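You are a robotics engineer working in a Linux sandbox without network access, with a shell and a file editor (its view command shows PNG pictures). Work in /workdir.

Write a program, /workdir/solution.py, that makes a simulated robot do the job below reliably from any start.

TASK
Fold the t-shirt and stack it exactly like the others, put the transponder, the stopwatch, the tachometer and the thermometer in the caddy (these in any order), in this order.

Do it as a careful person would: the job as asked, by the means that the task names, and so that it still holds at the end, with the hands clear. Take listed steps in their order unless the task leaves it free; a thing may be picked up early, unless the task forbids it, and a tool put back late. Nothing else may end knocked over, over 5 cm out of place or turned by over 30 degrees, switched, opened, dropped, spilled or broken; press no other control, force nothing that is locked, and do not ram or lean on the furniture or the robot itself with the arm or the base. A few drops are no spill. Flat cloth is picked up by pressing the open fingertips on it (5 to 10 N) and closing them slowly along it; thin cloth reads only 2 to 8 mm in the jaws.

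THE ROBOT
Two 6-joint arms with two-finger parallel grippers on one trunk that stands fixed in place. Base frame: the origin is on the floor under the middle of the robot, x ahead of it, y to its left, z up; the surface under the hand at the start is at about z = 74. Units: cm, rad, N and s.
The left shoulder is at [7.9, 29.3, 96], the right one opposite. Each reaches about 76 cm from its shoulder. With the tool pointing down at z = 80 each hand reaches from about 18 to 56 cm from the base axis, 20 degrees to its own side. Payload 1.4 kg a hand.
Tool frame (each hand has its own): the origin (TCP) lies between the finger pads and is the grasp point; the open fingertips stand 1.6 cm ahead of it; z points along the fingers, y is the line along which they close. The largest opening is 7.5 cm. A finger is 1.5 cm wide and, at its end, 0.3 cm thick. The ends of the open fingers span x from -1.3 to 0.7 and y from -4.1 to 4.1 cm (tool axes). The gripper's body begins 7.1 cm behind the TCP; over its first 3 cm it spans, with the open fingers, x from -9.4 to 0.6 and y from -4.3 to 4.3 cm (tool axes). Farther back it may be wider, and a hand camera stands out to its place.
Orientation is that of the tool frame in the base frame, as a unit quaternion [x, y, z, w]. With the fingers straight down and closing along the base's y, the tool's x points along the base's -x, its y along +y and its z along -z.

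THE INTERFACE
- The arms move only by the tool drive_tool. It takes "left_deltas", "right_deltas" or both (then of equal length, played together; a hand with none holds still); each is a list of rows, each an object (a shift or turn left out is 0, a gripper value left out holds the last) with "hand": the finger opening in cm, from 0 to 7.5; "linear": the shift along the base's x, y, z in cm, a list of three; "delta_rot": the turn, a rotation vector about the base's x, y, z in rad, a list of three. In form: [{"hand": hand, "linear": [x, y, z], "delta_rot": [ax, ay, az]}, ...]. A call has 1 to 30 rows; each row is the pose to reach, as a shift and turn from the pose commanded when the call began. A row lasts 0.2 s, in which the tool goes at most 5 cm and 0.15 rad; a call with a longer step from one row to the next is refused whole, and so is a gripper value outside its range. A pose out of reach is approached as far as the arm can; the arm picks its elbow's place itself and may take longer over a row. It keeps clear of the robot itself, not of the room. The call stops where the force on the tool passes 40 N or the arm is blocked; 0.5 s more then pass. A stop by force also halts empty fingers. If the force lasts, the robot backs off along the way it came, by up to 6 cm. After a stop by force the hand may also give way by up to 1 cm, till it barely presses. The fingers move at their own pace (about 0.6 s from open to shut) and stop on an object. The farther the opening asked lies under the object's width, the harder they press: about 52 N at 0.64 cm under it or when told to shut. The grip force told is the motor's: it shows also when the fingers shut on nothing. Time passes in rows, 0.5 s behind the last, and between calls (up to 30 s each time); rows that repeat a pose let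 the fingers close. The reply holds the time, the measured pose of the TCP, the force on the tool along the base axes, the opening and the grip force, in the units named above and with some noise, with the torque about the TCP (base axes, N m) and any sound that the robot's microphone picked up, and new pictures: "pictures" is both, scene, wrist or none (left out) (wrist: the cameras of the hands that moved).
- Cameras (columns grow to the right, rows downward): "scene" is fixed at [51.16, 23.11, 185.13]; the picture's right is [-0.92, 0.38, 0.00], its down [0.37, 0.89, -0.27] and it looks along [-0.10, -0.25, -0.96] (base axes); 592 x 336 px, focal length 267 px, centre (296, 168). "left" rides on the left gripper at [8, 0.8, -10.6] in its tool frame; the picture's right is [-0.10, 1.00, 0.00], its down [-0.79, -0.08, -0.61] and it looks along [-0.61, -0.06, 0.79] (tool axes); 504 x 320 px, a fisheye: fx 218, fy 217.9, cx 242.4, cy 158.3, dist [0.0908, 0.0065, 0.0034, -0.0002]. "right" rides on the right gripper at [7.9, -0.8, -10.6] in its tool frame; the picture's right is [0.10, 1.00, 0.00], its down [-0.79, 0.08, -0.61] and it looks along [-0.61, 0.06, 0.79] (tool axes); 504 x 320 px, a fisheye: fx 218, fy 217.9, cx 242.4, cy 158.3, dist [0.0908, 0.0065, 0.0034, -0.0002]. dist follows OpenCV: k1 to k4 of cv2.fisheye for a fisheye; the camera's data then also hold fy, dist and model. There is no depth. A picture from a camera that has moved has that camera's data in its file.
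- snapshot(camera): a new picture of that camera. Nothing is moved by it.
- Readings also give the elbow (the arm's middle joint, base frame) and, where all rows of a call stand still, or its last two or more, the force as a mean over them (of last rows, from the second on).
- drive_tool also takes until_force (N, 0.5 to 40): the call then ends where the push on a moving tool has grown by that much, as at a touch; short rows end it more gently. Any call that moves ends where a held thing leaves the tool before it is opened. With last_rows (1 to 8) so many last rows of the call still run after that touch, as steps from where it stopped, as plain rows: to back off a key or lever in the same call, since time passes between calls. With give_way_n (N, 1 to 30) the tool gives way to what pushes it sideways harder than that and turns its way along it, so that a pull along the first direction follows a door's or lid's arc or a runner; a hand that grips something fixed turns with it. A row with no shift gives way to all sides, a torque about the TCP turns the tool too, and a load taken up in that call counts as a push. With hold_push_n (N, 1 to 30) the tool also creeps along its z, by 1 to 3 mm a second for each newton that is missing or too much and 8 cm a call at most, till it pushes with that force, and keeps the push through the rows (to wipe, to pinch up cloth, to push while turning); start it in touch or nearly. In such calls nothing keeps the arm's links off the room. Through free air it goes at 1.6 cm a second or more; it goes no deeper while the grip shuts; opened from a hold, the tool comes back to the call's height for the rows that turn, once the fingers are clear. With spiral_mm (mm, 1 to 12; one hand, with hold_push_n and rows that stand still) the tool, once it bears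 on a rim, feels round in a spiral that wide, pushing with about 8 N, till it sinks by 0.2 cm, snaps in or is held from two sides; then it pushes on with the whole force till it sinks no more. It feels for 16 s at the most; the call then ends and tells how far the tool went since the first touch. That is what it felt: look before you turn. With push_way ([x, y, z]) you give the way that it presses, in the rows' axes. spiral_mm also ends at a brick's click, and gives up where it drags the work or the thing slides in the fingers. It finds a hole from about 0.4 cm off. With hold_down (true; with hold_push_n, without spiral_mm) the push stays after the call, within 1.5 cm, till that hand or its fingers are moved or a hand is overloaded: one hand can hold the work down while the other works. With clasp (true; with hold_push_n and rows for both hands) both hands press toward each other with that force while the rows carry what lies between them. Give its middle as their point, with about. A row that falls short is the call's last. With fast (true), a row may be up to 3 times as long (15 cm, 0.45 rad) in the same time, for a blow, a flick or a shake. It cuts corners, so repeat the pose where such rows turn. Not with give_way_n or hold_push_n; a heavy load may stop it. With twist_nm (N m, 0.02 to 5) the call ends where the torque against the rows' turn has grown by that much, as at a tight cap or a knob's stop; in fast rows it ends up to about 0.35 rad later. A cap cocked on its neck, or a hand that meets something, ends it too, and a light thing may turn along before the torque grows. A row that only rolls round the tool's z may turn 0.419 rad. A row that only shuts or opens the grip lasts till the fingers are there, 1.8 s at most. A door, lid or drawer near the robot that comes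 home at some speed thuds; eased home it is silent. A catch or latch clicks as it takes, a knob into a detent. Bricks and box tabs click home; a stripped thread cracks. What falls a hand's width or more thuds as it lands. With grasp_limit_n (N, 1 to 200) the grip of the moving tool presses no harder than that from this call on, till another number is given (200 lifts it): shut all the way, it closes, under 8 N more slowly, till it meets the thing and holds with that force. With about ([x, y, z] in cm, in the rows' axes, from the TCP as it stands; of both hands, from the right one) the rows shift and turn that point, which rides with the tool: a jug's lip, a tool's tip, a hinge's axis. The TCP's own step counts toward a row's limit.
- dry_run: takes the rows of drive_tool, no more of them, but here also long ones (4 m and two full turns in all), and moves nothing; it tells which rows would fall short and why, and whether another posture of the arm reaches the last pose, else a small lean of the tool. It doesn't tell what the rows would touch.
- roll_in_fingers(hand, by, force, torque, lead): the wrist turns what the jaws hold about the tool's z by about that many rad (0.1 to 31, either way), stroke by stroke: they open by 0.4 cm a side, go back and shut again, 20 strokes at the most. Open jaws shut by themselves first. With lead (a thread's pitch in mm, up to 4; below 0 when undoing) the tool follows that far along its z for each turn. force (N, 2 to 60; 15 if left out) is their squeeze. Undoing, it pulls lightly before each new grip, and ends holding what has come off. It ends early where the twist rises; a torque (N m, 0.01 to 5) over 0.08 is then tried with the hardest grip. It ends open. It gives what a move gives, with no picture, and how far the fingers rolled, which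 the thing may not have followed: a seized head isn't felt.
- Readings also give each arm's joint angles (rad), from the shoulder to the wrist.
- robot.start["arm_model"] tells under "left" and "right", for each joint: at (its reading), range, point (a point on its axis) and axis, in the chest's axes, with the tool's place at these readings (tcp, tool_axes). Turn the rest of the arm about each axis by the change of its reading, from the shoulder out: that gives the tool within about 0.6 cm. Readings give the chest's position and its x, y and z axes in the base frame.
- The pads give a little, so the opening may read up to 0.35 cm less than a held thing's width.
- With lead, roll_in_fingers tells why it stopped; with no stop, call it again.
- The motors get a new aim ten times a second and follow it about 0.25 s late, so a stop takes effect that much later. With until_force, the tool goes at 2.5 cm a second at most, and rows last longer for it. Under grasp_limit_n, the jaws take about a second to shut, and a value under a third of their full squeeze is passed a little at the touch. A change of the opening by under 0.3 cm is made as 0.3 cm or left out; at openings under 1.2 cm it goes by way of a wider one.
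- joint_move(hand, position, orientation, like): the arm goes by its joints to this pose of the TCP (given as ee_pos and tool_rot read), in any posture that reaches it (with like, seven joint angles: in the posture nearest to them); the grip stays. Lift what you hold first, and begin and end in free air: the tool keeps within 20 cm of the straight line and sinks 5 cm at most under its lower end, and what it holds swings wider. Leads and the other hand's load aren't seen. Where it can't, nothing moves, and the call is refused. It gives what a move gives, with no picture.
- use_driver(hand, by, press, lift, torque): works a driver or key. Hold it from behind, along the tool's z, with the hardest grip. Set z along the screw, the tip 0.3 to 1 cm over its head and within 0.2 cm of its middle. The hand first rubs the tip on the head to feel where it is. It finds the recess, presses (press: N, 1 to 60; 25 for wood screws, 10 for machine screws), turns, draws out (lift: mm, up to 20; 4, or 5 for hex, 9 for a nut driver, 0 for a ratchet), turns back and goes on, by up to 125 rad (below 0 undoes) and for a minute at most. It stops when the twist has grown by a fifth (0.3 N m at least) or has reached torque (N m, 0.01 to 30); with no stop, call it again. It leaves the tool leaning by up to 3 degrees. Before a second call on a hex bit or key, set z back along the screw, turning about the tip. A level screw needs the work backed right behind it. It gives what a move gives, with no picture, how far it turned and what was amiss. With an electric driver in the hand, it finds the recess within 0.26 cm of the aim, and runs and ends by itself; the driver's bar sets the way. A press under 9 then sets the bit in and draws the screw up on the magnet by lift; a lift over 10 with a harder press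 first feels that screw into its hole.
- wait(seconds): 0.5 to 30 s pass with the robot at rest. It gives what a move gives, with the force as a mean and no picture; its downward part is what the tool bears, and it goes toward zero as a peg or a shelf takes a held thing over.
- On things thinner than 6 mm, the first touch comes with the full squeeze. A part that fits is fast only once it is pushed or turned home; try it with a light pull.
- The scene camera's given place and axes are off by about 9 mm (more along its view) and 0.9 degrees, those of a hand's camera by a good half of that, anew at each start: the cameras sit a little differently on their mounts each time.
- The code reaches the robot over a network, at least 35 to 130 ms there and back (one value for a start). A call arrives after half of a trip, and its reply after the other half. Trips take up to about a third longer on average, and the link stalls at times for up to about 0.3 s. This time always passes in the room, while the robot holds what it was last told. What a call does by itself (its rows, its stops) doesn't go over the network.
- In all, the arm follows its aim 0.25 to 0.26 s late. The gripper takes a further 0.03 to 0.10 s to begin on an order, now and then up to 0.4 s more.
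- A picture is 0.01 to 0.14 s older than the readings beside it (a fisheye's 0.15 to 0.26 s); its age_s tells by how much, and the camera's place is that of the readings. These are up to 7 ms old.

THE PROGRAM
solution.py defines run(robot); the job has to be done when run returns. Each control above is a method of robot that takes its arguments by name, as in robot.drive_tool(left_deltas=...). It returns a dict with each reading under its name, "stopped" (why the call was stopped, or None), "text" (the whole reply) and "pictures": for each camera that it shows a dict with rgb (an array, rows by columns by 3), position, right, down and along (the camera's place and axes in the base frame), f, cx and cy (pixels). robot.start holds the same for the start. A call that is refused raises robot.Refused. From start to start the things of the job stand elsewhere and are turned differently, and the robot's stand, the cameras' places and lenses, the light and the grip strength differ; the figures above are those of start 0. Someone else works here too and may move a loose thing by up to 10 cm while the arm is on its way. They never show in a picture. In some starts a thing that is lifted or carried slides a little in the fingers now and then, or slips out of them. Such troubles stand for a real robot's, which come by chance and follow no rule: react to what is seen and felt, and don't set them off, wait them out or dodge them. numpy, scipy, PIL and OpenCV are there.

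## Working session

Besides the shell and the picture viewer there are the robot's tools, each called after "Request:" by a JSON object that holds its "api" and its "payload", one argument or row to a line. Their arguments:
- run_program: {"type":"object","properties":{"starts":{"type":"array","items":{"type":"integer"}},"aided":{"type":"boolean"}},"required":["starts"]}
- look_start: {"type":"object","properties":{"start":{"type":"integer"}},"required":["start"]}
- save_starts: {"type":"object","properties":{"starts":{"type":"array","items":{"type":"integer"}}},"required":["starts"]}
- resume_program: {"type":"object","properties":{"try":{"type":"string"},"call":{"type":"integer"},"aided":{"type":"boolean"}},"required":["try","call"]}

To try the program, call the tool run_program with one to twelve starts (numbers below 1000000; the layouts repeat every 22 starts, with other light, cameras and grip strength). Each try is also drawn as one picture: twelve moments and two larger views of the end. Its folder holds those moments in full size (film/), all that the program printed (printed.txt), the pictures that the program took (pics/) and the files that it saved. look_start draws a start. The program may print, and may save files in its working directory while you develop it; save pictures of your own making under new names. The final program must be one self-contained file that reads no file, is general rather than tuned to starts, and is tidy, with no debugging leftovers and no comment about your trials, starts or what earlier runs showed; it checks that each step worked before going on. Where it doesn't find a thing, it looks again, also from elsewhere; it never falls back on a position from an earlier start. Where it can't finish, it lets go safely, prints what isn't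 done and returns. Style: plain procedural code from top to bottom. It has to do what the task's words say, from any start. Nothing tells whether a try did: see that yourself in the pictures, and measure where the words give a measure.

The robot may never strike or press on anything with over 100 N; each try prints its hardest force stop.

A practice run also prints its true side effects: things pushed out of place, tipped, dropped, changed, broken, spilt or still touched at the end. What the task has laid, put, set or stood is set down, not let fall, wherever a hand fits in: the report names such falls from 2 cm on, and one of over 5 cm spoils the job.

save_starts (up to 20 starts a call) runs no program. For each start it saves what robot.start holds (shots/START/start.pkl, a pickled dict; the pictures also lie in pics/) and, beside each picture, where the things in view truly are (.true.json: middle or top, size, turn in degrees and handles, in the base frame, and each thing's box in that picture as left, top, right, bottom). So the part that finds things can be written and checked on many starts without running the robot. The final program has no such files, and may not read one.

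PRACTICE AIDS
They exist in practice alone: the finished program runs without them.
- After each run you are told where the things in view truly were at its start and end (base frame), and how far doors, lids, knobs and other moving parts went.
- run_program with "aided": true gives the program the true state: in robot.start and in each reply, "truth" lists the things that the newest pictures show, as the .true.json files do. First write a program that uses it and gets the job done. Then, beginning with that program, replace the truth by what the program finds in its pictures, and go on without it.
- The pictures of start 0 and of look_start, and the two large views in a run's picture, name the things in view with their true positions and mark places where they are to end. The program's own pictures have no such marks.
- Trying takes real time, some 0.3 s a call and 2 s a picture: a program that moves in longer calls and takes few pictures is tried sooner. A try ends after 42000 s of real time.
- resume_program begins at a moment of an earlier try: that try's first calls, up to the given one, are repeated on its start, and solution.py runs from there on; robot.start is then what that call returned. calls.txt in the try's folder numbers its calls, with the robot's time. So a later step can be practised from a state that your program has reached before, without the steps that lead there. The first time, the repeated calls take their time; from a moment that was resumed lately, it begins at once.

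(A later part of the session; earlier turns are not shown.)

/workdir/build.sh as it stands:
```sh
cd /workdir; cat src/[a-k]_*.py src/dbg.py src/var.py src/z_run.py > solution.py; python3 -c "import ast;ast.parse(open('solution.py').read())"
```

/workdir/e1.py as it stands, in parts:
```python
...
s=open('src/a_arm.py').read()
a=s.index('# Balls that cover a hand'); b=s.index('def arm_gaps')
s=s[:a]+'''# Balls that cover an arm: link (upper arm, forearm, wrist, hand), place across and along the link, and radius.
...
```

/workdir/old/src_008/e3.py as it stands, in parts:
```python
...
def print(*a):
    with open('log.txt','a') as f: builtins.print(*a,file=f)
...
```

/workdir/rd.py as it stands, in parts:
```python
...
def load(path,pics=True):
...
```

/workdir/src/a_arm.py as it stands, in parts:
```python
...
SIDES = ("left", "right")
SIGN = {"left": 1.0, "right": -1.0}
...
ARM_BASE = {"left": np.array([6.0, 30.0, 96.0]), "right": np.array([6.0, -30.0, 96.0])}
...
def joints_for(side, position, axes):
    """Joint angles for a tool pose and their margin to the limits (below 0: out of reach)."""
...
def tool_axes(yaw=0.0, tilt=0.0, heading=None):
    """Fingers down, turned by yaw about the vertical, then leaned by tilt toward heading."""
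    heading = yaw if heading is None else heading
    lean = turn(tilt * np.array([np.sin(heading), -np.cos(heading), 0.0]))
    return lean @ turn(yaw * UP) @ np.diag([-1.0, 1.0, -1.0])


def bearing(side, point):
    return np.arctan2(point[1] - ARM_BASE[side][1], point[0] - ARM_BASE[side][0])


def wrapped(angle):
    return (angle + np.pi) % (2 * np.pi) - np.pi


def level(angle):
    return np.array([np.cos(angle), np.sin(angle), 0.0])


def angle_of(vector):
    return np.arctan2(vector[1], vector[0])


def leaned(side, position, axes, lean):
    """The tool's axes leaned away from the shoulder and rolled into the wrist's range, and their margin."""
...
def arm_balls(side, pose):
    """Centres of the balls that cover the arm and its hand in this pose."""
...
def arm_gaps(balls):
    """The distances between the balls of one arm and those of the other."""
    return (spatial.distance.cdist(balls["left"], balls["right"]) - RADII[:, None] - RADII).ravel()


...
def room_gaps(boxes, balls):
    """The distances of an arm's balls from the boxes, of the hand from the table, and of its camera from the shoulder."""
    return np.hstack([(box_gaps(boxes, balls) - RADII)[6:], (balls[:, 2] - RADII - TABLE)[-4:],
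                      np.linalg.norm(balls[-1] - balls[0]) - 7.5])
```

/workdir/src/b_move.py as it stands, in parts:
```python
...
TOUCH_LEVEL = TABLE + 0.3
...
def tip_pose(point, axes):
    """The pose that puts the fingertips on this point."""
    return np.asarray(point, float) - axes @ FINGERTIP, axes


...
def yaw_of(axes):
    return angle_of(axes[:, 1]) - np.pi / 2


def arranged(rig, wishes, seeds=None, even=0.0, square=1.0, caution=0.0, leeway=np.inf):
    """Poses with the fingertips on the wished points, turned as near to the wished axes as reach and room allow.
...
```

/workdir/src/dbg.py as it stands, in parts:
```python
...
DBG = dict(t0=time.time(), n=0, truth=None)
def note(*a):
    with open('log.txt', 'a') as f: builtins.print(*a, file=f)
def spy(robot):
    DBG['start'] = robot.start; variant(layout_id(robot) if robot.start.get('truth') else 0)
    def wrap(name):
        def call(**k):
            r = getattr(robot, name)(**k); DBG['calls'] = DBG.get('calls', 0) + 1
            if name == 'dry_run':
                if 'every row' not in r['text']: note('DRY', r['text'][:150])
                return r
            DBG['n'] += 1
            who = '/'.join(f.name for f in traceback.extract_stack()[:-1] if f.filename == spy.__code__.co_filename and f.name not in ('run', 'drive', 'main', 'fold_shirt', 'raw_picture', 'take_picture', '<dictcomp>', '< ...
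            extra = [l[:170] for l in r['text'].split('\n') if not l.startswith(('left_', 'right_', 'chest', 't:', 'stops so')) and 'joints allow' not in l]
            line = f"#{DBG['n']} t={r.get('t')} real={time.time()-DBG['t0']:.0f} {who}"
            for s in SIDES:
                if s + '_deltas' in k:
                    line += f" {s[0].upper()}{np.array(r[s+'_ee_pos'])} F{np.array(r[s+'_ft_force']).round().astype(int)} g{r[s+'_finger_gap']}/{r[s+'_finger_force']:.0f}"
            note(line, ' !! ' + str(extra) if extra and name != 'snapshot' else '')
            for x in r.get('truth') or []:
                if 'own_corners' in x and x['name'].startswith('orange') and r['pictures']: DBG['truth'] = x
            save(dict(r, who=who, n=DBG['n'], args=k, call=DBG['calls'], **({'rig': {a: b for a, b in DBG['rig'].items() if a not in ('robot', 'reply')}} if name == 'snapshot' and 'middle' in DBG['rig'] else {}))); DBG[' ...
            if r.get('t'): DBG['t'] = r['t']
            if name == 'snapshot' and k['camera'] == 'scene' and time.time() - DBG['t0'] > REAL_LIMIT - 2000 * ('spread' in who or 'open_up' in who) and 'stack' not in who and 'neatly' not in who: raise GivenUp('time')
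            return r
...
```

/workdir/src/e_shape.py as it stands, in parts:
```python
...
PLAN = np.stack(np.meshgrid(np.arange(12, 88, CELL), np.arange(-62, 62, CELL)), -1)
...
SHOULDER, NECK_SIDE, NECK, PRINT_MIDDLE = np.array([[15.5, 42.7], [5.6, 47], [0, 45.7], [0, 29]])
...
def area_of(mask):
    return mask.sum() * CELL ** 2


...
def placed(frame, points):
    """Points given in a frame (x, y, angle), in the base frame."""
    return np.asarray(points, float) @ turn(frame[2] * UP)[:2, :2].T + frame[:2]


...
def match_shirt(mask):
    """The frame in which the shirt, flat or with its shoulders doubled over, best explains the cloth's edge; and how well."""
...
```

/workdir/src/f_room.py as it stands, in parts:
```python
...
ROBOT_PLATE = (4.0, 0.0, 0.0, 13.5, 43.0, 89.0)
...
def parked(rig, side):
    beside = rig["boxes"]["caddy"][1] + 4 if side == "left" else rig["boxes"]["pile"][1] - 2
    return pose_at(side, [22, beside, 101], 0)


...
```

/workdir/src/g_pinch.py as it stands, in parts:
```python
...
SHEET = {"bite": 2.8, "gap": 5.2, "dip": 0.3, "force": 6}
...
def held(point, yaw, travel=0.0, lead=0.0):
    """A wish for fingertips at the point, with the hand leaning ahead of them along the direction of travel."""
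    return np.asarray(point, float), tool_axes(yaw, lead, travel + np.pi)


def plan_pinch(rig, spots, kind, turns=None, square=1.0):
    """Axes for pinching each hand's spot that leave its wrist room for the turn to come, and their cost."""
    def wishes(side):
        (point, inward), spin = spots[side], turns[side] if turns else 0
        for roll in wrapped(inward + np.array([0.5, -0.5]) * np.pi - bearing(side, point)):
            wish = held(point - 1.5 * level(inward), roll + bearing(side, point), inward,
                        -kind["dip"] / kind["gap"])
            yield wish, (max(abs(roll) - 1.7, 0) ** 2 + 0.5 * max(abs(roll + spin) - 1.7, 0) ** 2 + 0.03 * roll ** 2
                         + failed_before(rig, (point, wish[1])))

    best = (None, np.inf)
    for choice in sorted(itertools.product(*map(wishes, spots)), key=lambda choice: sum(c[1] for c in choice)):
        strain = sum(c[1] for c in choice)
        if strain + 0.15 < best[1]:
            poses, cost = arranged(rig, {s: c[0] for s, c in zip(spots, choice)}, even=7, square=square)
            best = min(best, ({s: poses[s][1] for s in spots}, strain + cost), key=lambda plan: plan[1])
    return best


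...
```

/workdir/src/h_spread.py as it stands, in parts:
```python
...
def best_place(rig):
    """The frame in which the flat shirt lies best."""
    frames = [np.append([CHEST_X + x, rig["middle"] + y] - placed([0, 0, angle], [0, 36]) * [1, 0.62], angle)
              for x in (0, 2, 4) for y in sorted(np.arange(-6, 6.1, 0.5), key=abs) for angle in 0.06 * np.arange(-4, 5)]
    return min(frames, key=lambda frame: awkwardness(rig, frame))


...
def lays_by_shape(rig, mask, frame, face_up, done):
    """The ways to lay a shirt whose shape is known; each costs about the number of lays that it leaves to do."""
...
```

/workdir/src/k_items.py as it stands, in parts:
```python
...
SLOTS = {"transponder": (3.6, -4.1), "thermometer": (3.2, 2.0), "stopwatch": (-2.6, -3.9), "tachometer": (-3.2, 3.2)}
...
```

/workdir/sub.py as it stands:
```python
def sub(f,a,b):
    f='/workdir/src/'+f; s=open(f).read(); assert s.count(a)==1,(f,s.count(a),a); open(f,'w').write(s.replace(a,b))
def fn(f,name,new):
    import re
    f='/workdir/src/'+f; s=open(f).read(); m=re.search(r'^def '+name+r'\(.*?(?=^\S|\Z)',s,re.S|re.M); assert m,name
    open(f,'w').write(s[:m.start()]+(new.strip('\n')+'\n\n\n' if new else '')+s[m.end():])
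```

View /workdir/v/s.png

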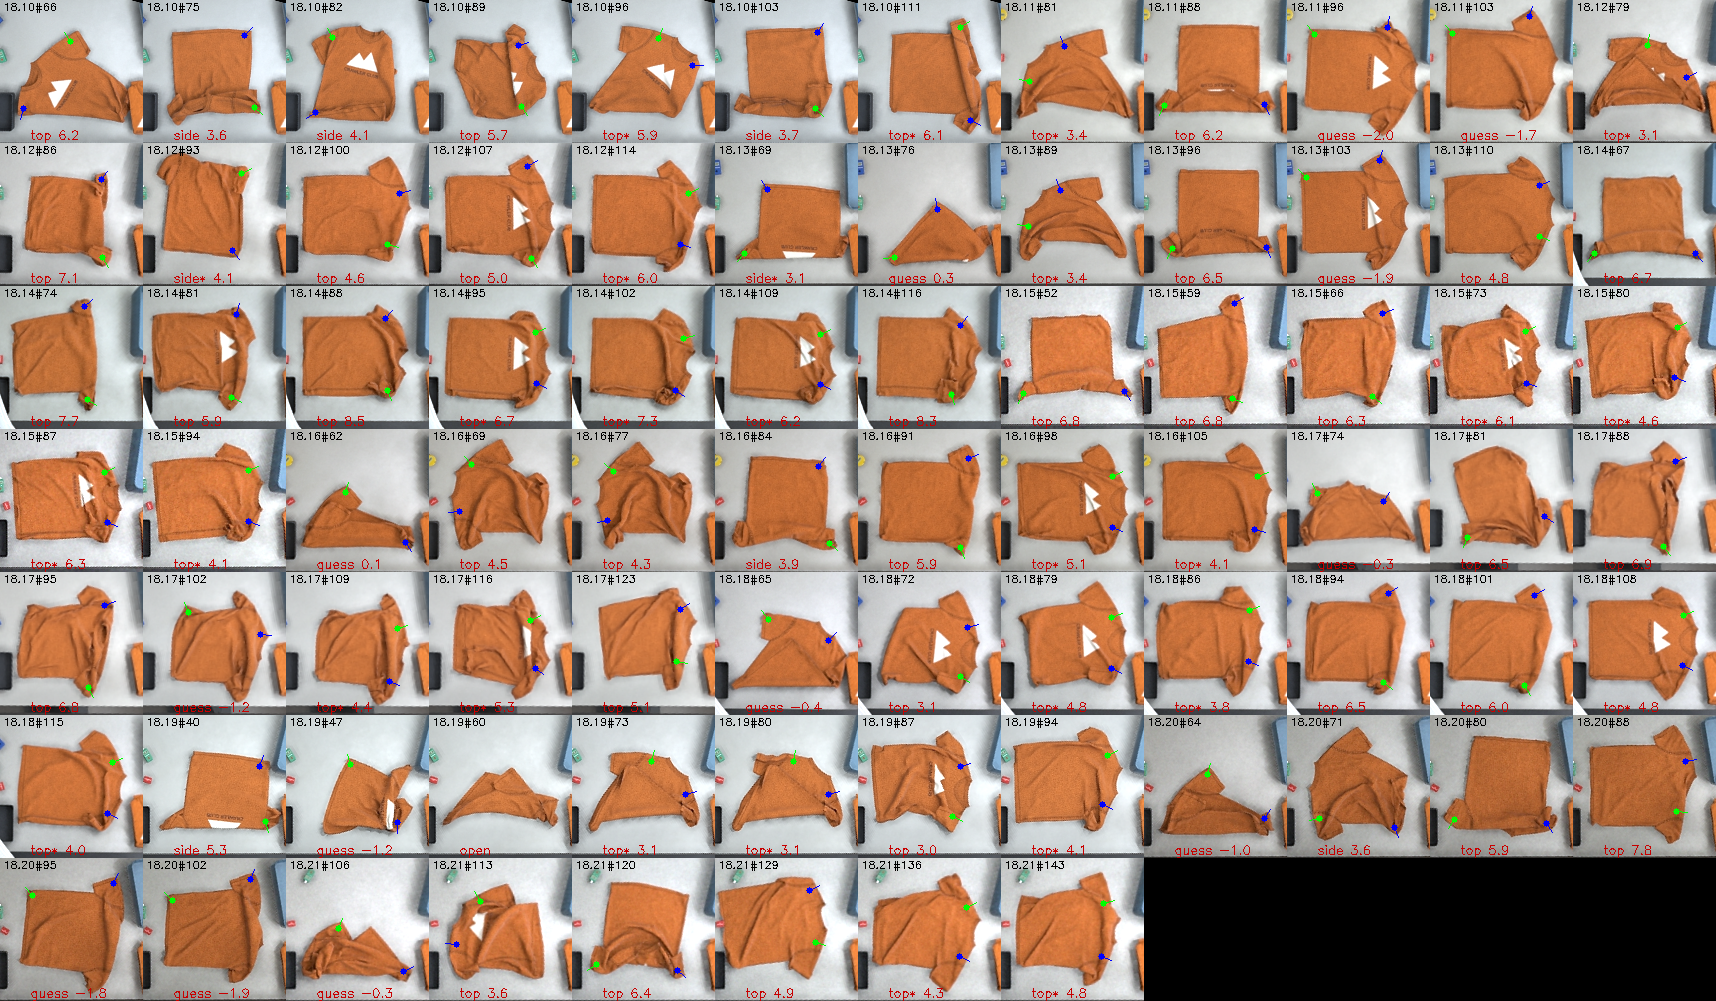

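```bash
cd /workdir && export OMP_NUM_THREADS=1 && cat > n6.py <<'E'
# option costs on logged looks
from view6 import *
D=[o for o in pickle.load(open('v/ds2.pkl','rb')) if o['tag'] in sys.argv[1:]]
for o in D:
    rig=dict(o['rig']); rig['failed grips']=[]; rig['boxes']={k:v for k,v in rig['boxes'].items() if k not in SLOTS}; rig['aim']={s:parked(rig,s) for s in SIDES}
    rig['place']=best_place(rig)
    mask,white=o['mask'],o['white']; frame,score=match_shirt(mask); up=area_of(white&(np.linalg.norm(PLAN-placed(frame,PRINT_MIDDLE),axis=2)<9))>8
    print('--',o['tag'],'middle',round(rig['middle'],1),frame,round(score,2),up)
    for lay in sorted(lays_by_shape(rig,mask,frame,up,[]),key=lambda l:l['cost']):
        if lay['name']!='side': continue
        spots,ends=lay['spots'],lay['ends']
        twist = wrapped(angle_of(ends["left"] - ends["right"]) - angle_of(spots["left"][0] - spots["right"][0]))
        crossing = sum(max(-SIGN[s] * bearing(s, spots[s][0]) - 1.15, 0) for s in SIDES)
        plan, strain = plan_pinch(rig, spots, SHEET, dict.fromkeys(SIDES, twist))
        print('  ',lay['name'],lay['over'],round(lay['cost'],2),'twist',round(twist,2),'cross',round(crossing,2),'strain',round(strain,2),[round(plan_pinch(rig,{s:spots[s]},SHEET,dict.fromkeys(SIDES, twist))[1],2) for s in SIDES],{s[0]:(spots[s][0][:2],round(spots[s][1],1),plan[s][:,2],round(yaw_of(plan[s]),1)) for s in SIDES})
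E
python n6.py '18.11#88' '18.13#96' '18.14#67' '18.15#52' '18.20#80' '18.21#120' '18.13#69' '18.10#75' '18.10#103' '18.16#84' '18.19#40'
```

```text
-- 18.10#75 middle 14.3 [62.5 16.5  1.7] 0.76 False
   side True 2.4 twist -1.22 cross 0 strain 1370.86 [0.04, 1311.25] {'l': (array([25.6, 30.6]), -0.4, array([ 0.,  0., -1.]), 1.2), 'r': (array([59.7, 30.5]), -2.4, array([ 0.7,  0.6, -0.4]), -2.0)}
   side False 3.26 twist -1.38 cross 0 strain 0.28 [0.0, 0.18] {'l': (array([29.4, -2.9]), 0.9, array([ 0.1, -0. , -1. ]), -0.7), 'r': (array([60.4,  1. ]), 2.4, array([ 0.4,  0.5, -0.7]), 0.8)}
-- 18.10#103 middle 14.3 [63.5 15.2  1.6] 0.53 False
   side True 2.4 twist -1.0 cross 0 strain 1138.38 [0.03, 1127.04] {'l': (array([30. , 33.1]), -0.5, array([ 0.1,  0. , -1. ]), 1.1), 'r': (array([60.4, 29.3]), -2.3, array([ 0.5,  0.8, -0.3]), -2.8)}
   side False 3.4 twist -1.25 cross 0 strain 0.26 [0.0, 0.25] {'l': (array([28.7,  1.6]), 0.8, array([-0. ,  0.1, -1. ]), -0.7), 'r': (array([61.8,  0.9]), 2.6, array([ 0.4,  0.5, -0.8]), 0.9)}
-- 18.11#88 middle -2.5 [65.1 -3.9  1.5] 0.61 False
   side True 2.22 twist -0.95 cross 0 strain 3.74 [0.08, 5.33] {'l': (array([30.3, 19.8]), -0.4, array([ 0.1,  0.1, -1. ]), 1.1), 'r': (array([62.4, 10.6]), -2.4, array([ 0.7,  0.4, -0.6]), 0.5)}
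   side False 3.29 twist -1.46 cross 0 strain 55.25 [0.09, 0.17] {'l': (array([ 30.5, -23.8]), 0.4, array([-0. , -0.4, -0.9]), -1.1), 'r': (array([ 62.3, -18.6]), 2.3, array([ 0.3,  0.4, -0.9]), 0.1)}
-- 18.13#69 middle -3.4 [58.9 -9.1  1.6] 0.61 False
   side True 2.36 twist -0.79 cross 0 strain 1.2 [0.06, 1.35] {'l': (array([27.8, 14.6]), -0.8, array([ 0., -0., -1.]), 0.8), 'r': (array([55.8,  4.6]), -2.6, array([ 0.5, -0.1, -0.9]), -3.6)}
   side False 3.61 twist -1.42 cross 0.02 strain 70.43 [0.12, 0.04] {'l': (array([ 29.2, -25.4]), 0.6, array([ 0.1, -0.4, -0.9]), -1.0), 'r': (array([ 53.1, -23.2]), 2.9, array([-0. ,  0.1, -1. ]), 0.7)}
-- 18.13#96 middle -3.4 [64.  -4.5  1.6] 0.75 False
   side True 2.32 twist -1.11 cross 0 strain 9.65 [0.08, 9.57] {'l': (array([30.2, 15.2]), -0.5, array([ 0.1, -0. , -1. ]), 1.1), 'r': (array([62. , 10.2]), -2.5, array([ 0.6,  0.3, -0.8]), -3.5)}
   side False 3.33 twist -1.41 cross 0.0 strain 64.52 [0.11, 0.26] {'l': (array([ 30.7, -25.4]), 0.4, array([-0. , -0.5, -0.9]), -1.3), 'r': (array([ 61.8, -19.4]), 2.3, array([ 0.3,  0.2, -0.9]), 0.2)}
-- 18.14#67 middle -3.3 [61.1 -2.   1.6] 0.93 False
   side True 2.4 twist -1.02 cross 0 strain 6.92 [0.06, 6.86] {'l': (array([28.1, 18.2]), -0.7, array([ 0.1, -0. , -1. ]), 0.9), 'r': (array([58.5, 11.9]), -2.5, array([ 0.6,  0.2, -0.8]), -3.5)}
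   side False 3.67 twist -1.49 cross 0.04 strain 64.49 [0.15, 0.15] {'l': (array([ 28.1, -25.4]), 0.7, array([-0.1, -0.5, -0.9]), -1.1), 'r': (array([ 59. , -14.8]), 2.7, array([ 0.2,  0.6, -0.7]), 0.3)}
-- 18.15#52 middle 0.4 [62.8  1.5  1.6] 0.92 False
   side True 2.4 twist -0.95 cross 0 strain 12.83 [0.06, 13.11] {'l': (array([29.3, 21.7]), -0.5, array([ 0.1, -0. , -1. ]), 1.1), 'r': (array([59.9, 15.6]), -2.4, array([ 0.5,  0.4, -0.7]), -3.4)}
   side False 4.67 twist -1.42 cross 0 strain 66.41 [0.07, 0.16] {'l': (array([ 30.3, -22.3]), 0.6, array([ 0. , -0.3, -1. ]), -0.2), 'r': (array([ 59.2, -11.8]), 2.4, array([ 0.2,  0.4, -0.9]), -0.1)}
-- 18.16#84 middle 6.8 [63.   5.8  1.5] 0.89 False
   side True 2.21 twist -1.13 cross 0 strain 27.43 [0.02, 27.4] {'l': (array([28.2, 27.2]), -0.8, array([ 0.1, -0. , -1. ]), 0.8), 'r': (array([61.5, 20.1]), -2.4, array([ 0.5,  0.8, -0.3]), -4.5)}
   side False 3.21 twist -1.46 cross 0 strain 0.73 [0.07, 0.12] {'l': (array([ 26.4, -11.9]), 0.9, array([-0.2, -0. , -1. ]), 0.2), 'r': (array([59.8, -7.1]), 2.4, array([ 0.4,  0.5, -0.8]), 0.9)}
-- 18.19#40 middle 5.5 [59.6 -0.7  1.5] 0.57 False
   side True 2.4 twist -0.67 cross 0 strain 5.97 [0.03, 1.04] {'l': (array([28.5, 25.7]), -0.8, array([ 0., -0., -1.]), 0.8), 'r': (array([57.5, 12.7]), -2.6, array([ 0.2,  0.7, -0.7]), -4.6)}
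   side False 3.56 twist -1.37 cross 0 strain 2.55 [0.01, 0.2] {'l': (array([ 29.5, -16.7]), 0.3, array([-0.1, -0.3, -0.9]), 1.0), 'r': (array([ 53.8, -14.3]), 2.8, array([-0., -0., -1.]), -4.6)}
-- 18.20#80 middle -3.8 [65.8 -7.7  1.5] 0.68 False
   side True 2.07 twist -0.98 cross 0 strain 9.06 [0.07, 8.99] {'l': (array([30.7, 16.5]), -0.6, array([ 0., -0., -1.]), 1.0), 'r': (array([64.4,  6.1]), -2.5, array([ 0.6,  0.2, -0.8]), -3.6)}
   side False 3.14 twist -1.39 cross 0.01 strain 5.64 [0.04, 0.93] {'l': (array([ 28.3, -21.5]), 0.3, array([-0.2, -0.4, -0.9]), 0.9), 'r': (array([ 62.4, -22.2]), 2.6, array([ 0.4, -0.5, -0.8]), -0.9)}
-- 18.21#120 middle -2.0 [64.  -4.2  1.5] 0.69 False
   side True 2.23 twist -1.05 cross 0 strain 10.42 [0.03, 10.39] {'l': (array([29.6, 18.1]), -1.0, array([ 0., -0., -1.]), 0.6), 'r': (array([62.9,  9.7]), -2.5, array([ 0.6,  0.3, -0.8]), -3.5)}
   side False 3.4 twist -1.32 cross 0 strain 4.67 [0.09, 0.09] {'l': (array([ 27.1, -16.8]), 0.9, array([-0.3, -0.1, -0.9]), -3.1), 'r': (array([ 58.2, -18.6]), 2.2, array([ 0.6,  0.3, -0.8]), 0.4)}
```

```bash
cd /workdir && export OMP_NUM_THREADS=1 && cat > n7.py <<'E'
from view6 import *
# feasible leans (about the closing direction) by distance and roll
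print('dist   rolls: least lean with margin>=0.1')
for d in (54,57,60,62,64,66,68,70,72,74):
    p=ARM_BASE['right']*[1,1,0]+[d,0,TOUCH_LEVEL]; row=[]
    for roll in (0,.3,.6,.9,1.2,1.57,1.9):
        ok=None
        for lean in np.arange(0,1.4,.03):
            for sg in (0,np.pi):
                pose=tip_pose(p,tool_axes(roll,lean,roll+sg))
                if ok is None and joints_for('right',*pose)[1]>=.1: ok=(lean,room_gaps([ROBOT_PLATE],arm_balls('right',pose))[-5:-1].min())
        row.append('  --      ' if ok is None else '%.2f(%4.1f)'%ok)
    print(d,*row)
E
python n7.py; grep -h PINCH runs/018_start11/log.txt | tail -5;  grep -h PINCH runs/017_start{0,1,4,8}/log.txt | cut -c1-200 | head -40
```

```text
dist   rolls: least lean with margin>=0.1
54 0.24( 6.3) 0.24( 6.3) 0.24( 6.3) 0.27( 6.3) 0.30( 6.4)   --       0.00( 5.3)
57 0.36( 6.5) 0.36( 6.5) 0.39( 6.6) 0.45( 6.6) 0.72( 3.5)   --         --      
60 0.45( 6.6) 0.48( 6.6) 0.51( 6.5) 0.66( 4.4)   --         --         --      
62 0.54( 6.1) 0.57( 5.7) 0.63( 4.9) 0.81( 2.2)   --         --         --      
64 0.63( 4.9) 0.66( 4.4) 0.72( 3.5) 0.96(-0.1)   --         --         --      
66 0.72( 3.5) 0.75( 3.1) 0.84( 1.7) 1.14(-2.9)   --         --         --      
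68 0.81( 2.2) 0.84( 1.7) 0.96(-0.1)   --         --         --         --      
70 0.90( 0.8) 0.93( 0.4) 1.11(-2.4)   --         --         --         --      
72 1.02(-1.0) 1.05(-1.5) 1.35(-6.1)   --         --         --         --      
74 1.14(-2.9) 1.23(-4.3)   --         --         --         --         --      
PINCH {'left': (array([60.9, 18.3]), -3.18, [0.09, -0.19, -0.98], -4.46), 'right': (array([ 67.4, -15.5]), -3.78, [0.49, 0.38, -0.78], 0.61)}
PINCH {'left': (array([32.1, 18.9]), -0.04, [0.06, -0.0, -1.0], -1.61), 'right': (array([ 26.6, -14.7]), 0.56, [-0.04, 0.21, -0.98], -4.29)}
PINCH {'right': (array([39.5, 18.6]), -0.6, [0.25, 0.51, -0.82], 1.32), 'left': (array([51.2, 18.5]), -2.37, [-0.02, -0.16, -0.99], -0.68)}
PINCH {'left': (array([36.3, -6.6]), -0.85, [0.39, 0.04, -0.92], 0.83), 'right': (array([52.1, -7.1]), -2.25, [0.27, -0.32, -0.91], -0.65)}
PINCH {'left': (array([36.3, -6.6]), -0.85, [0.39, 0.04, -0.92], 0.83), 'right': (array([52.1, -7.1]), -2.25, [0.27, -0.32, -0.91], -0.65)}
PINCH {'left': (array([49.4,  3.4]), -1.92, [0.05, -0.09, -0.99], -0.35)}
PINCH {'right': (array([50.1,  1.4]), 1.6, [0.15, 0.07, -0.99], 0.03)}
PINCH {'left': (array([42.7,  5.5]), -1.5, [0.0, -0.07, -1.0], 0.07)}
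PINCH {'right': (array([47.6,  0.9]), 1.54, [0.04, 0.07, -1.0], -0.03)}
PINCH {'left': (array([44.7, 12.3]), -2.99, [-0.06, -0.01, -1.0], -1.42), 'right': (array([ 27.4, -17. ]), 0.63, [0.15, -0.19, -0.97], -1.12)}
PINCH {'right': (array([48.4, -1.2]), 1.92, [0.06, 0.09, -0.99], 0.34)}
PINCH {'left': (array([46.5,  7.4]), -1.42, [0.01, -0.07, -1.0], 0.15)}
PINCH {'right': (array([49.6, -9.8]), 2.52, [-0.04, 0.07, -1.0], 0.95)}
PINCH {'left': (array([49.4,  1.3]), -1.75, [0.08, -0.08, -0.99], -0.17)}
PINCH {'left': (array([28.3, 17. ]), -1.09, [-0.01, -0.07, -1.0], 0.49), 'right': (array([44.4, -5.4]), 2.94, [-0.06, 0.01, -1.0], 1.37)}
PINCH {'right': (array([27.9, 11.3]), -0.74, [0.17, 0.2, -0.96], 1.05), 'left': (array([58.8, 11.2]), -1.74, [0.41, -0.14, -0.9], -0.21)}
PINCH {'right': (array([ 54.6, -26. ]), 2.27, [0.01, 0.09, -1.0], 0.7), 'left': (array([61.7,  9.1]), -2.16, [0.36, -0.28, -0.89], -0.56)}
PINCH {'right': (array([ 54.5, -21.9]), 3.05, [-0.05, 0.05, -1.0], 1.5), 'left': (array([60.8, 11.7]), 3.65, [0.25, -0.41, -0.88], -0.94)}
PINCH {'right': (array([ 27.5, -20.4]), -0.1, [0.06, -0.01, -1.0], 1.47), 'left': (array([25.2, 15.3]), -0.7, [-0.26, -0.39, -0.88], -2.25)}
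PINCH {'left': (array([ 33.4, -20.3]), 0.69, [0.29, 0.0, -0.96], -3.2), 'right': (array([ 47.4, -21.4]), 2.26, [0.41, 0.37, -0.83], 0.53)}
PINCH {'left': (array([49. ,  2.3]), 2.26, [-0.12, -0.13, -0.98], -2.28), 'right': (array([36.2,  3.7]), 0.69, [0.18, 0.13, -0.98], -1.19)}
PINCH {'right': (array([ 45.9, -11. ]), 2.3, [-0.05, 0.05, -1.0], 0.73)}
PINCH {'left': (array([44.4,  4.3]), -1.19, [0.03, -0.06, -1.0], 0.38)}
PINCH {'right': (array([43. , -9.8]), 1.41, [0.01, 0.07, -1.0], -0.16)}
PINCH {'left': (array([52.2, -7.4]), 2.84, [-0.0, -0.65, -0.76], -1.58), 'right': (array([ 29.3, -27.1]), 0.63, [0.17, -0.12, -0.98], -0.85)}
PINCH {'right': (array([ 26.6, -19.5]), 0.58, [0.03, 0.06, -1.0], -1.02), 'left': (array([31. , 12.7]), -1.39, [0.01, -0.06, -1.0], 0.18)}
PINCH {'right': (array([ 34.9, -20. ]), 0.89, [0.04, 0.04, -1.0], -0.68), 'left': (array([28.3, 13.2]), -1.09, [-0.01, -0.07, -1.0], 0.49)}
PINCH {'right': (array([ 31.8, -20.1]), 0.64, [0.05, 0.03, -1.0], -0.93), 'left': (array([26.3, 11.1]), -0.98, [-0.11, -0.15, -0.98], 0.64)}
PINCH {'right': (array([ 57.5, -23.3]), 2.56, [0.06, -0.0, -1.0], 1.46), 'left': (array([64.5,  9.5]), -2.35, [0.42, -0.4, -0.82], -0.69)}
PINCH {'right': (array([ 44.9, -10.8]), 2.6, [-0.06, 0.04, -1.0], 1.03)}
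PINCH {'left': (array([51.8, -1.2]), -1.55, [0.21, -0.07, -0.98], 0.02)}
PINCH {'left': (array([24.2, 17.8]), -0.42, [0.03, 0.01, -1.0], 1.37), 'right': (array([45.8, 12. ]), -2.78, [-0.11, 0.58, -0.81], -4.53)}
PINCH {'left': (array([33.6, 19.3]), -0.55, [0.16, 0.16, -0.97], 1.01), 'right': (array([25.9, -9.4]), 0.83, [-0.1, 0.18, -0.98], -0.81)}
PINCH {'left': (array([32.4, 16.1]), -0.7, [0.04, -0.04, -1.0], 0.87), 'right': (array([ 27.5, -11.4]), 0.7, [-0.03, 0.14, -0.99], -4.09)}
PINCH {'left': (array([56.2, 20.8]), -2.25, [0.09, -0.14, -0.99], -0.69), 'right': (array([ 64.3, -11.3]), 2.23, [0.41, 0.34, -0.85], 0.6)}
PINCH {'left': (array([35.2, 19.8]), -0.3, [0.06, -0.02, -1.0], -1.87), 'right': (array([ 24.1, -11.4]), 0.86, [-0.22, 0.28, -0.93], -0.77)}
PINCH {'left': (array([53.4, 21.1]), -3.08, [-0.06, -0.0, -1.0], -1.51), 'right': (array([65.8, -9.5]), -3.68, [0.42, 0.51, -0.75], 0.82)}
PINCH {'left': (array([30.2, 19.9]), 0.06, [0.06, 0.0, -1.0], -1.51), 'right': (array([ 26.8, -14.3]), 0.66, [-0.08, 0.22, -0.97], -4.15)}
PINCH {'right': (array([34.8, 20.3]), -0.1, [0.16, 0.31, -0.94], 1.46), 'left': (array([50.1, 21.1]), -2.27, [0.09, -0.25, -0.96], -0.69)}
PINCH {'left': (array([ 39.4, -17.2]), -5.41, [0.48, -0.19, -0.85], -0.57), 'right': (array([ 52.6, -15.2]), -3.84, [0.13, 0.39, -0.91], 0.6)}
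```

```bash
cd /workdir && export OMP_NUM_THREADS=1 && cat > n8.py <<'E'
from view6 import *
D=[o for o in pickle.load(open('v/ds2.pkl','rb')) if o['tag'] in sys.argv[1:]]
for o in D:
    rig=dict(o['rig']); rig['failed grips']=[]; rig['boxes']={k:v for k,v in rig['boxes'].items() if k not in SLOTS}; rig['aim']={s:parked(rig,s) for s in SIDES}
    rig['place']=best_place(rig)
    mask,white=o['mask'],o['white']; frame,score=match_shirt(mask)
    print('--',o['tag'],'middle',round(rig['middle'],1))
    for lay in lays_by_shape(rig,mask,frame,False,[]):
        if lay['name']!='side': continue
        spots=lay['spots']; res=[]
        for l1,l2,r1,r2 in itertools.product((.4,.8),(.4,.8),(-.4,0,.4),(0,)):
            seeds={s:(0,tool_axes(bearing(s,spots[s][0])+r,l)) for s,l,r in zip(SIDES,(l1,l2),(r1,r2))}
            w={s:held(spots[s][0]-1.5*level(spots[s][1]),bearing(s,spots[s][0])+(spots[s][1]-bearing(s,spots[s][0]))%np.pi-np.pi/2) for s in SIDES}
            p,c=arranged(rig,w,seeds,even=7); res.append((c,(l1,l2,r1),p))
        c,k,p=min(res,key=lambda r:r[0])
        print('  ',lay['over'],np.array([r[0] for r in res]),{s[0]:(spots[s][0][:2],p[s][1][:,2],round(yaw_of(p[s][1]),1)) for s in SIDES},round(arm_gaps({s:arm_balls(s,p[s]) for s in SIDES}).min(),1))
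E
python n8.py '18.11#88' '18.13#96' '18.14#67' '18.15#52' '18.20#80' '18.21#120' '18.13#69' '18.19#40'
```

```text
-- 18.11#88 middle -2.5
   True [3.6 3.3 3.1 3.5 3.3 3.1 4.2 3.5 3.  4.2 4.1 3.1] {'l': (array([30.3, 19.8]), array([ 0.2,  0.3, -0.9]), 0.8), 'r': (array([62.4, 10.6]), array([ 0.7,  0.4, -0.6]), 0.5)} 13.6
   False [54.8 55.6 55.9 56.1 55.5 55.8  0.5  0.5  0.5  0.5  0.5  0.6] {'l': (array([ 30.5, -23.8]), array([ 0.1, -0.5, -0.9]), -1.4), 'r': (array([ 62.3, -18.6]), array([ 0.6,  0.2, -0.8]), 0.4)} 3.6
-- 18.13#69 middle -3.4
   True [2.3 0.8 0.5 1.9 1.  1.1 2.5 1.2 1.1 2.2 1.4 1.5] {'l': (array([27.8, 14.6]), array([ 0.,  0., -1.]), 0.8), 'r': (array([55.8,  4.6]), array([ 0.1,  0.7, -0.7]), 1.5)} 18.4
   False [107.9  69.8  69.9   1.6 112.8  78.8   1.4   1.4   1.4   1.6   2.1   1.8] {'l': (array([ 29.2, -25.4]), array([ 0.1, -0.8, -0.7]), -1.5), 'r': (array([ 53.1, -23.2]), array([ 0.1, -0.1, -1. ]), 0.4)} 3.5
-- 18.13#96 middle -3.4
   True [2.1 2.2 2.4 2.1 2.1 2.4 2.2 2.1 2.1 2.1 2.1 2.1] {'l': (array([30.2, 15.2]), array([-0., -0., -1.]), -2.0), 'r': (array([62. , 10.2]), array([ 0.7,  0.4, -0.6]), 0.5)} 8.3
   False [63.9 64.5 65.1 63.4 64.5 65.1  0.5  0.5  0.5  0.5  0.5  0.5] {'l': (array([ 30.7, -25.4]), array([ 0.1, -0.6, -0.8]), -1.4), 'r': (array([ 61.8, -19.4]), array([ 0.6,  0.1, -0.8]), 0.3)} 3.6
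-- 18.14#67 middle -3.3
   True [1.6 1.  1.  1.6 1.  1.  2.1 1.9 1.4 2.  1.  1.4] {'l': (array([28.1, 18.2]), array([ 0.,  0., -1.]), 0.8), 'r': (array([58.5, 11.9]), array([ 0.4,  0.6, -0.7]), 1.0)} 16.4
   False [64.2 64.9 64.8 63.4 65.  64.7  0.7  0.7  0.7  0.7  0.7  0.7] {'l': (array([ 28.1, -25.4]), array([ 0.2, -0.7, -0.7]), -1.3), 'r': (array([ 59. , -14.8]), array([ 0.5,  0.4, -0.8]), 0.7)} 3.6
-- 18.15#52 middle 0.4
   True [7.5 6.8 6.3 7.1 6.6 6.5 7.7 7.  6.3 7.5 8.  6.5] {'l': (array([29.3, 21.7]), array([-0., -0., -1.]), 0.6), 'r': (array([59.9, 15.6]), array([ 0.7,  0.4, -0.6]), 0.3)} 13.1
   False [67.3 68.3 66.7  0.5  0.5 67.   0.5  0.5  0.5  0.5  0.5  0.5] {'l': (array([ 30.3, -22.3]), array([ 0.2, -0.5, -0.8]), -1.2), 'r': (array([ 59.2, -11.8]), array([ 0.6,  0.2, -0.8]), 0.4)} 3.6
-- 18.19#40 middle 5.5
   True [0.9 0.9 0.9 0.9 0.9 0.9 1.8 0.9 0.9 1.8 0.9 0.9] {'l': (array([28.5, 25.7]), array([ 0.,  0., -1.]), 0.8), 'r': (array([57.5, 12.7]), array([ 0.4,  0.7, -0.7]), 1.1)} 21.2
   False [0.8 1.1 1.1 3.1 2.  2.2 0.8 0.6 0.5 1.  0.4 1.7] {'l': (array([ 29.5, -16.7]), array([ 0.2, -0.7, -0.7]), -1.3), 'r': (array([ 53.8, -14.3]), array([ 0., -0., -1.]), 1.5)} 3.6
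-- 18.20#80 middle -3.8
   True [1.7 1.6 1.6 1.7 1.6 1.6 2.5 1.6 1.6 1.6 1.7 1.6] {'l': (array([30.7, 16.5]), array([ 0.,  0., -1.]), 1.0), 'r': (array([64.4,  6.1]), array([ 0.7,  0.4, -0.6]), 0.5)} 16.6
   False [0.7 0.7 0.7 0.9 0.8 0.9 0.7 0.7 0.7 0.9 0.7 0.7] {'l': (array([ 28.3, -21.5]), array([ 0.1, -0.7, -0.7]), -1.4), 'r': (array([ 62.4, -22.2]), array([ 0.4,  0.1, -0.9]), 0.4)} 3.6
-- 18.21#120 middle -2.0
   True [3.2 3.1 3.  3.2 3.1 3.  3.6 3.1 3.1 3.7 3.5 3.2] {'l': (array([29.6, 18.1]), array([ 0.,  0., -1.]), 0.2), 'r': (array([62.9,  9.7]), array([ 0.7,  0.4, -0.6]), 0.5)} 12.7
   False [0.3 0.3 0.3 0.3 0.3 0.4 0.3 0.4 0.3 0.3 0.3 0.3] {'l': (array([ 27.1, -16.8]), array([ 0.1, -0.3, -0.9]), -1.1), 'r': (array([ 58.2, -18.6]), array([ 0.4,  0.2, -0.9]), 0.5)} 3.6
```

```bash
cd /workdir && export OMP_NUM_THREADS=1 && python - <<'E'
from sub import *
sub('g_pinch.py','''    for choice in sorted(itertools.product(*map(wishes, spots)), key=lambda choice: sum(c[1] for c in choice)):
        strain = sum(c[1] for c in choice)
        if strain + 0.15 < best[1]:
            poses, cost = arranged(rig, {s: c[0] for s, c in zip(spots, choice)}, even=7, square=square)
''','''    choices = sorted(itertools.product(*map(wishes, spots)), key=lambda choice: sum(c[1] for c in choice))
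    for lean, choice in itertools.product((0, 0.8), choices):
        strain, wished = sum(c[1] for c in choice), {s: c[0] for s, c in zip(spots, choice)}
        if strain + 0.15 + lean < best[1]:
            seeds = {s: (point, leaned(s, point, axes, lean)[0]) for s, (point, axes) in wished.items()}
            poses, cost = arranged(rig, wished, seeds, even=7, square=square)
''')
s=open('src/dbg.py').read()
s=s.replace("REAL_LIMIT - 2000 * ('spread' in who or 'open_up' in who) and 'stack' not in who and 'neatly' not in who","REAL_LIMIT - 1200 * ('open_up' in who) and not DBG.get('folded') and 'stack' not in who and 'neatly' not in who and 'peek' not in who and 'caddy' not in who")
s=s.replace("def note(*a):\n","def note(*a):\n    if a[0] in ('RELAY', 'MATCH'): DBG['folded'] = a[0] == 'RELAY' and a[1] == 'fold'\n")
open('src/dbg.py','w').write(s)
E
sh build.sh; python n5.py '17|18\.(11|13|14|15|20|21)'
```

```text
0.43108076694583103 1.6437876224517822
```

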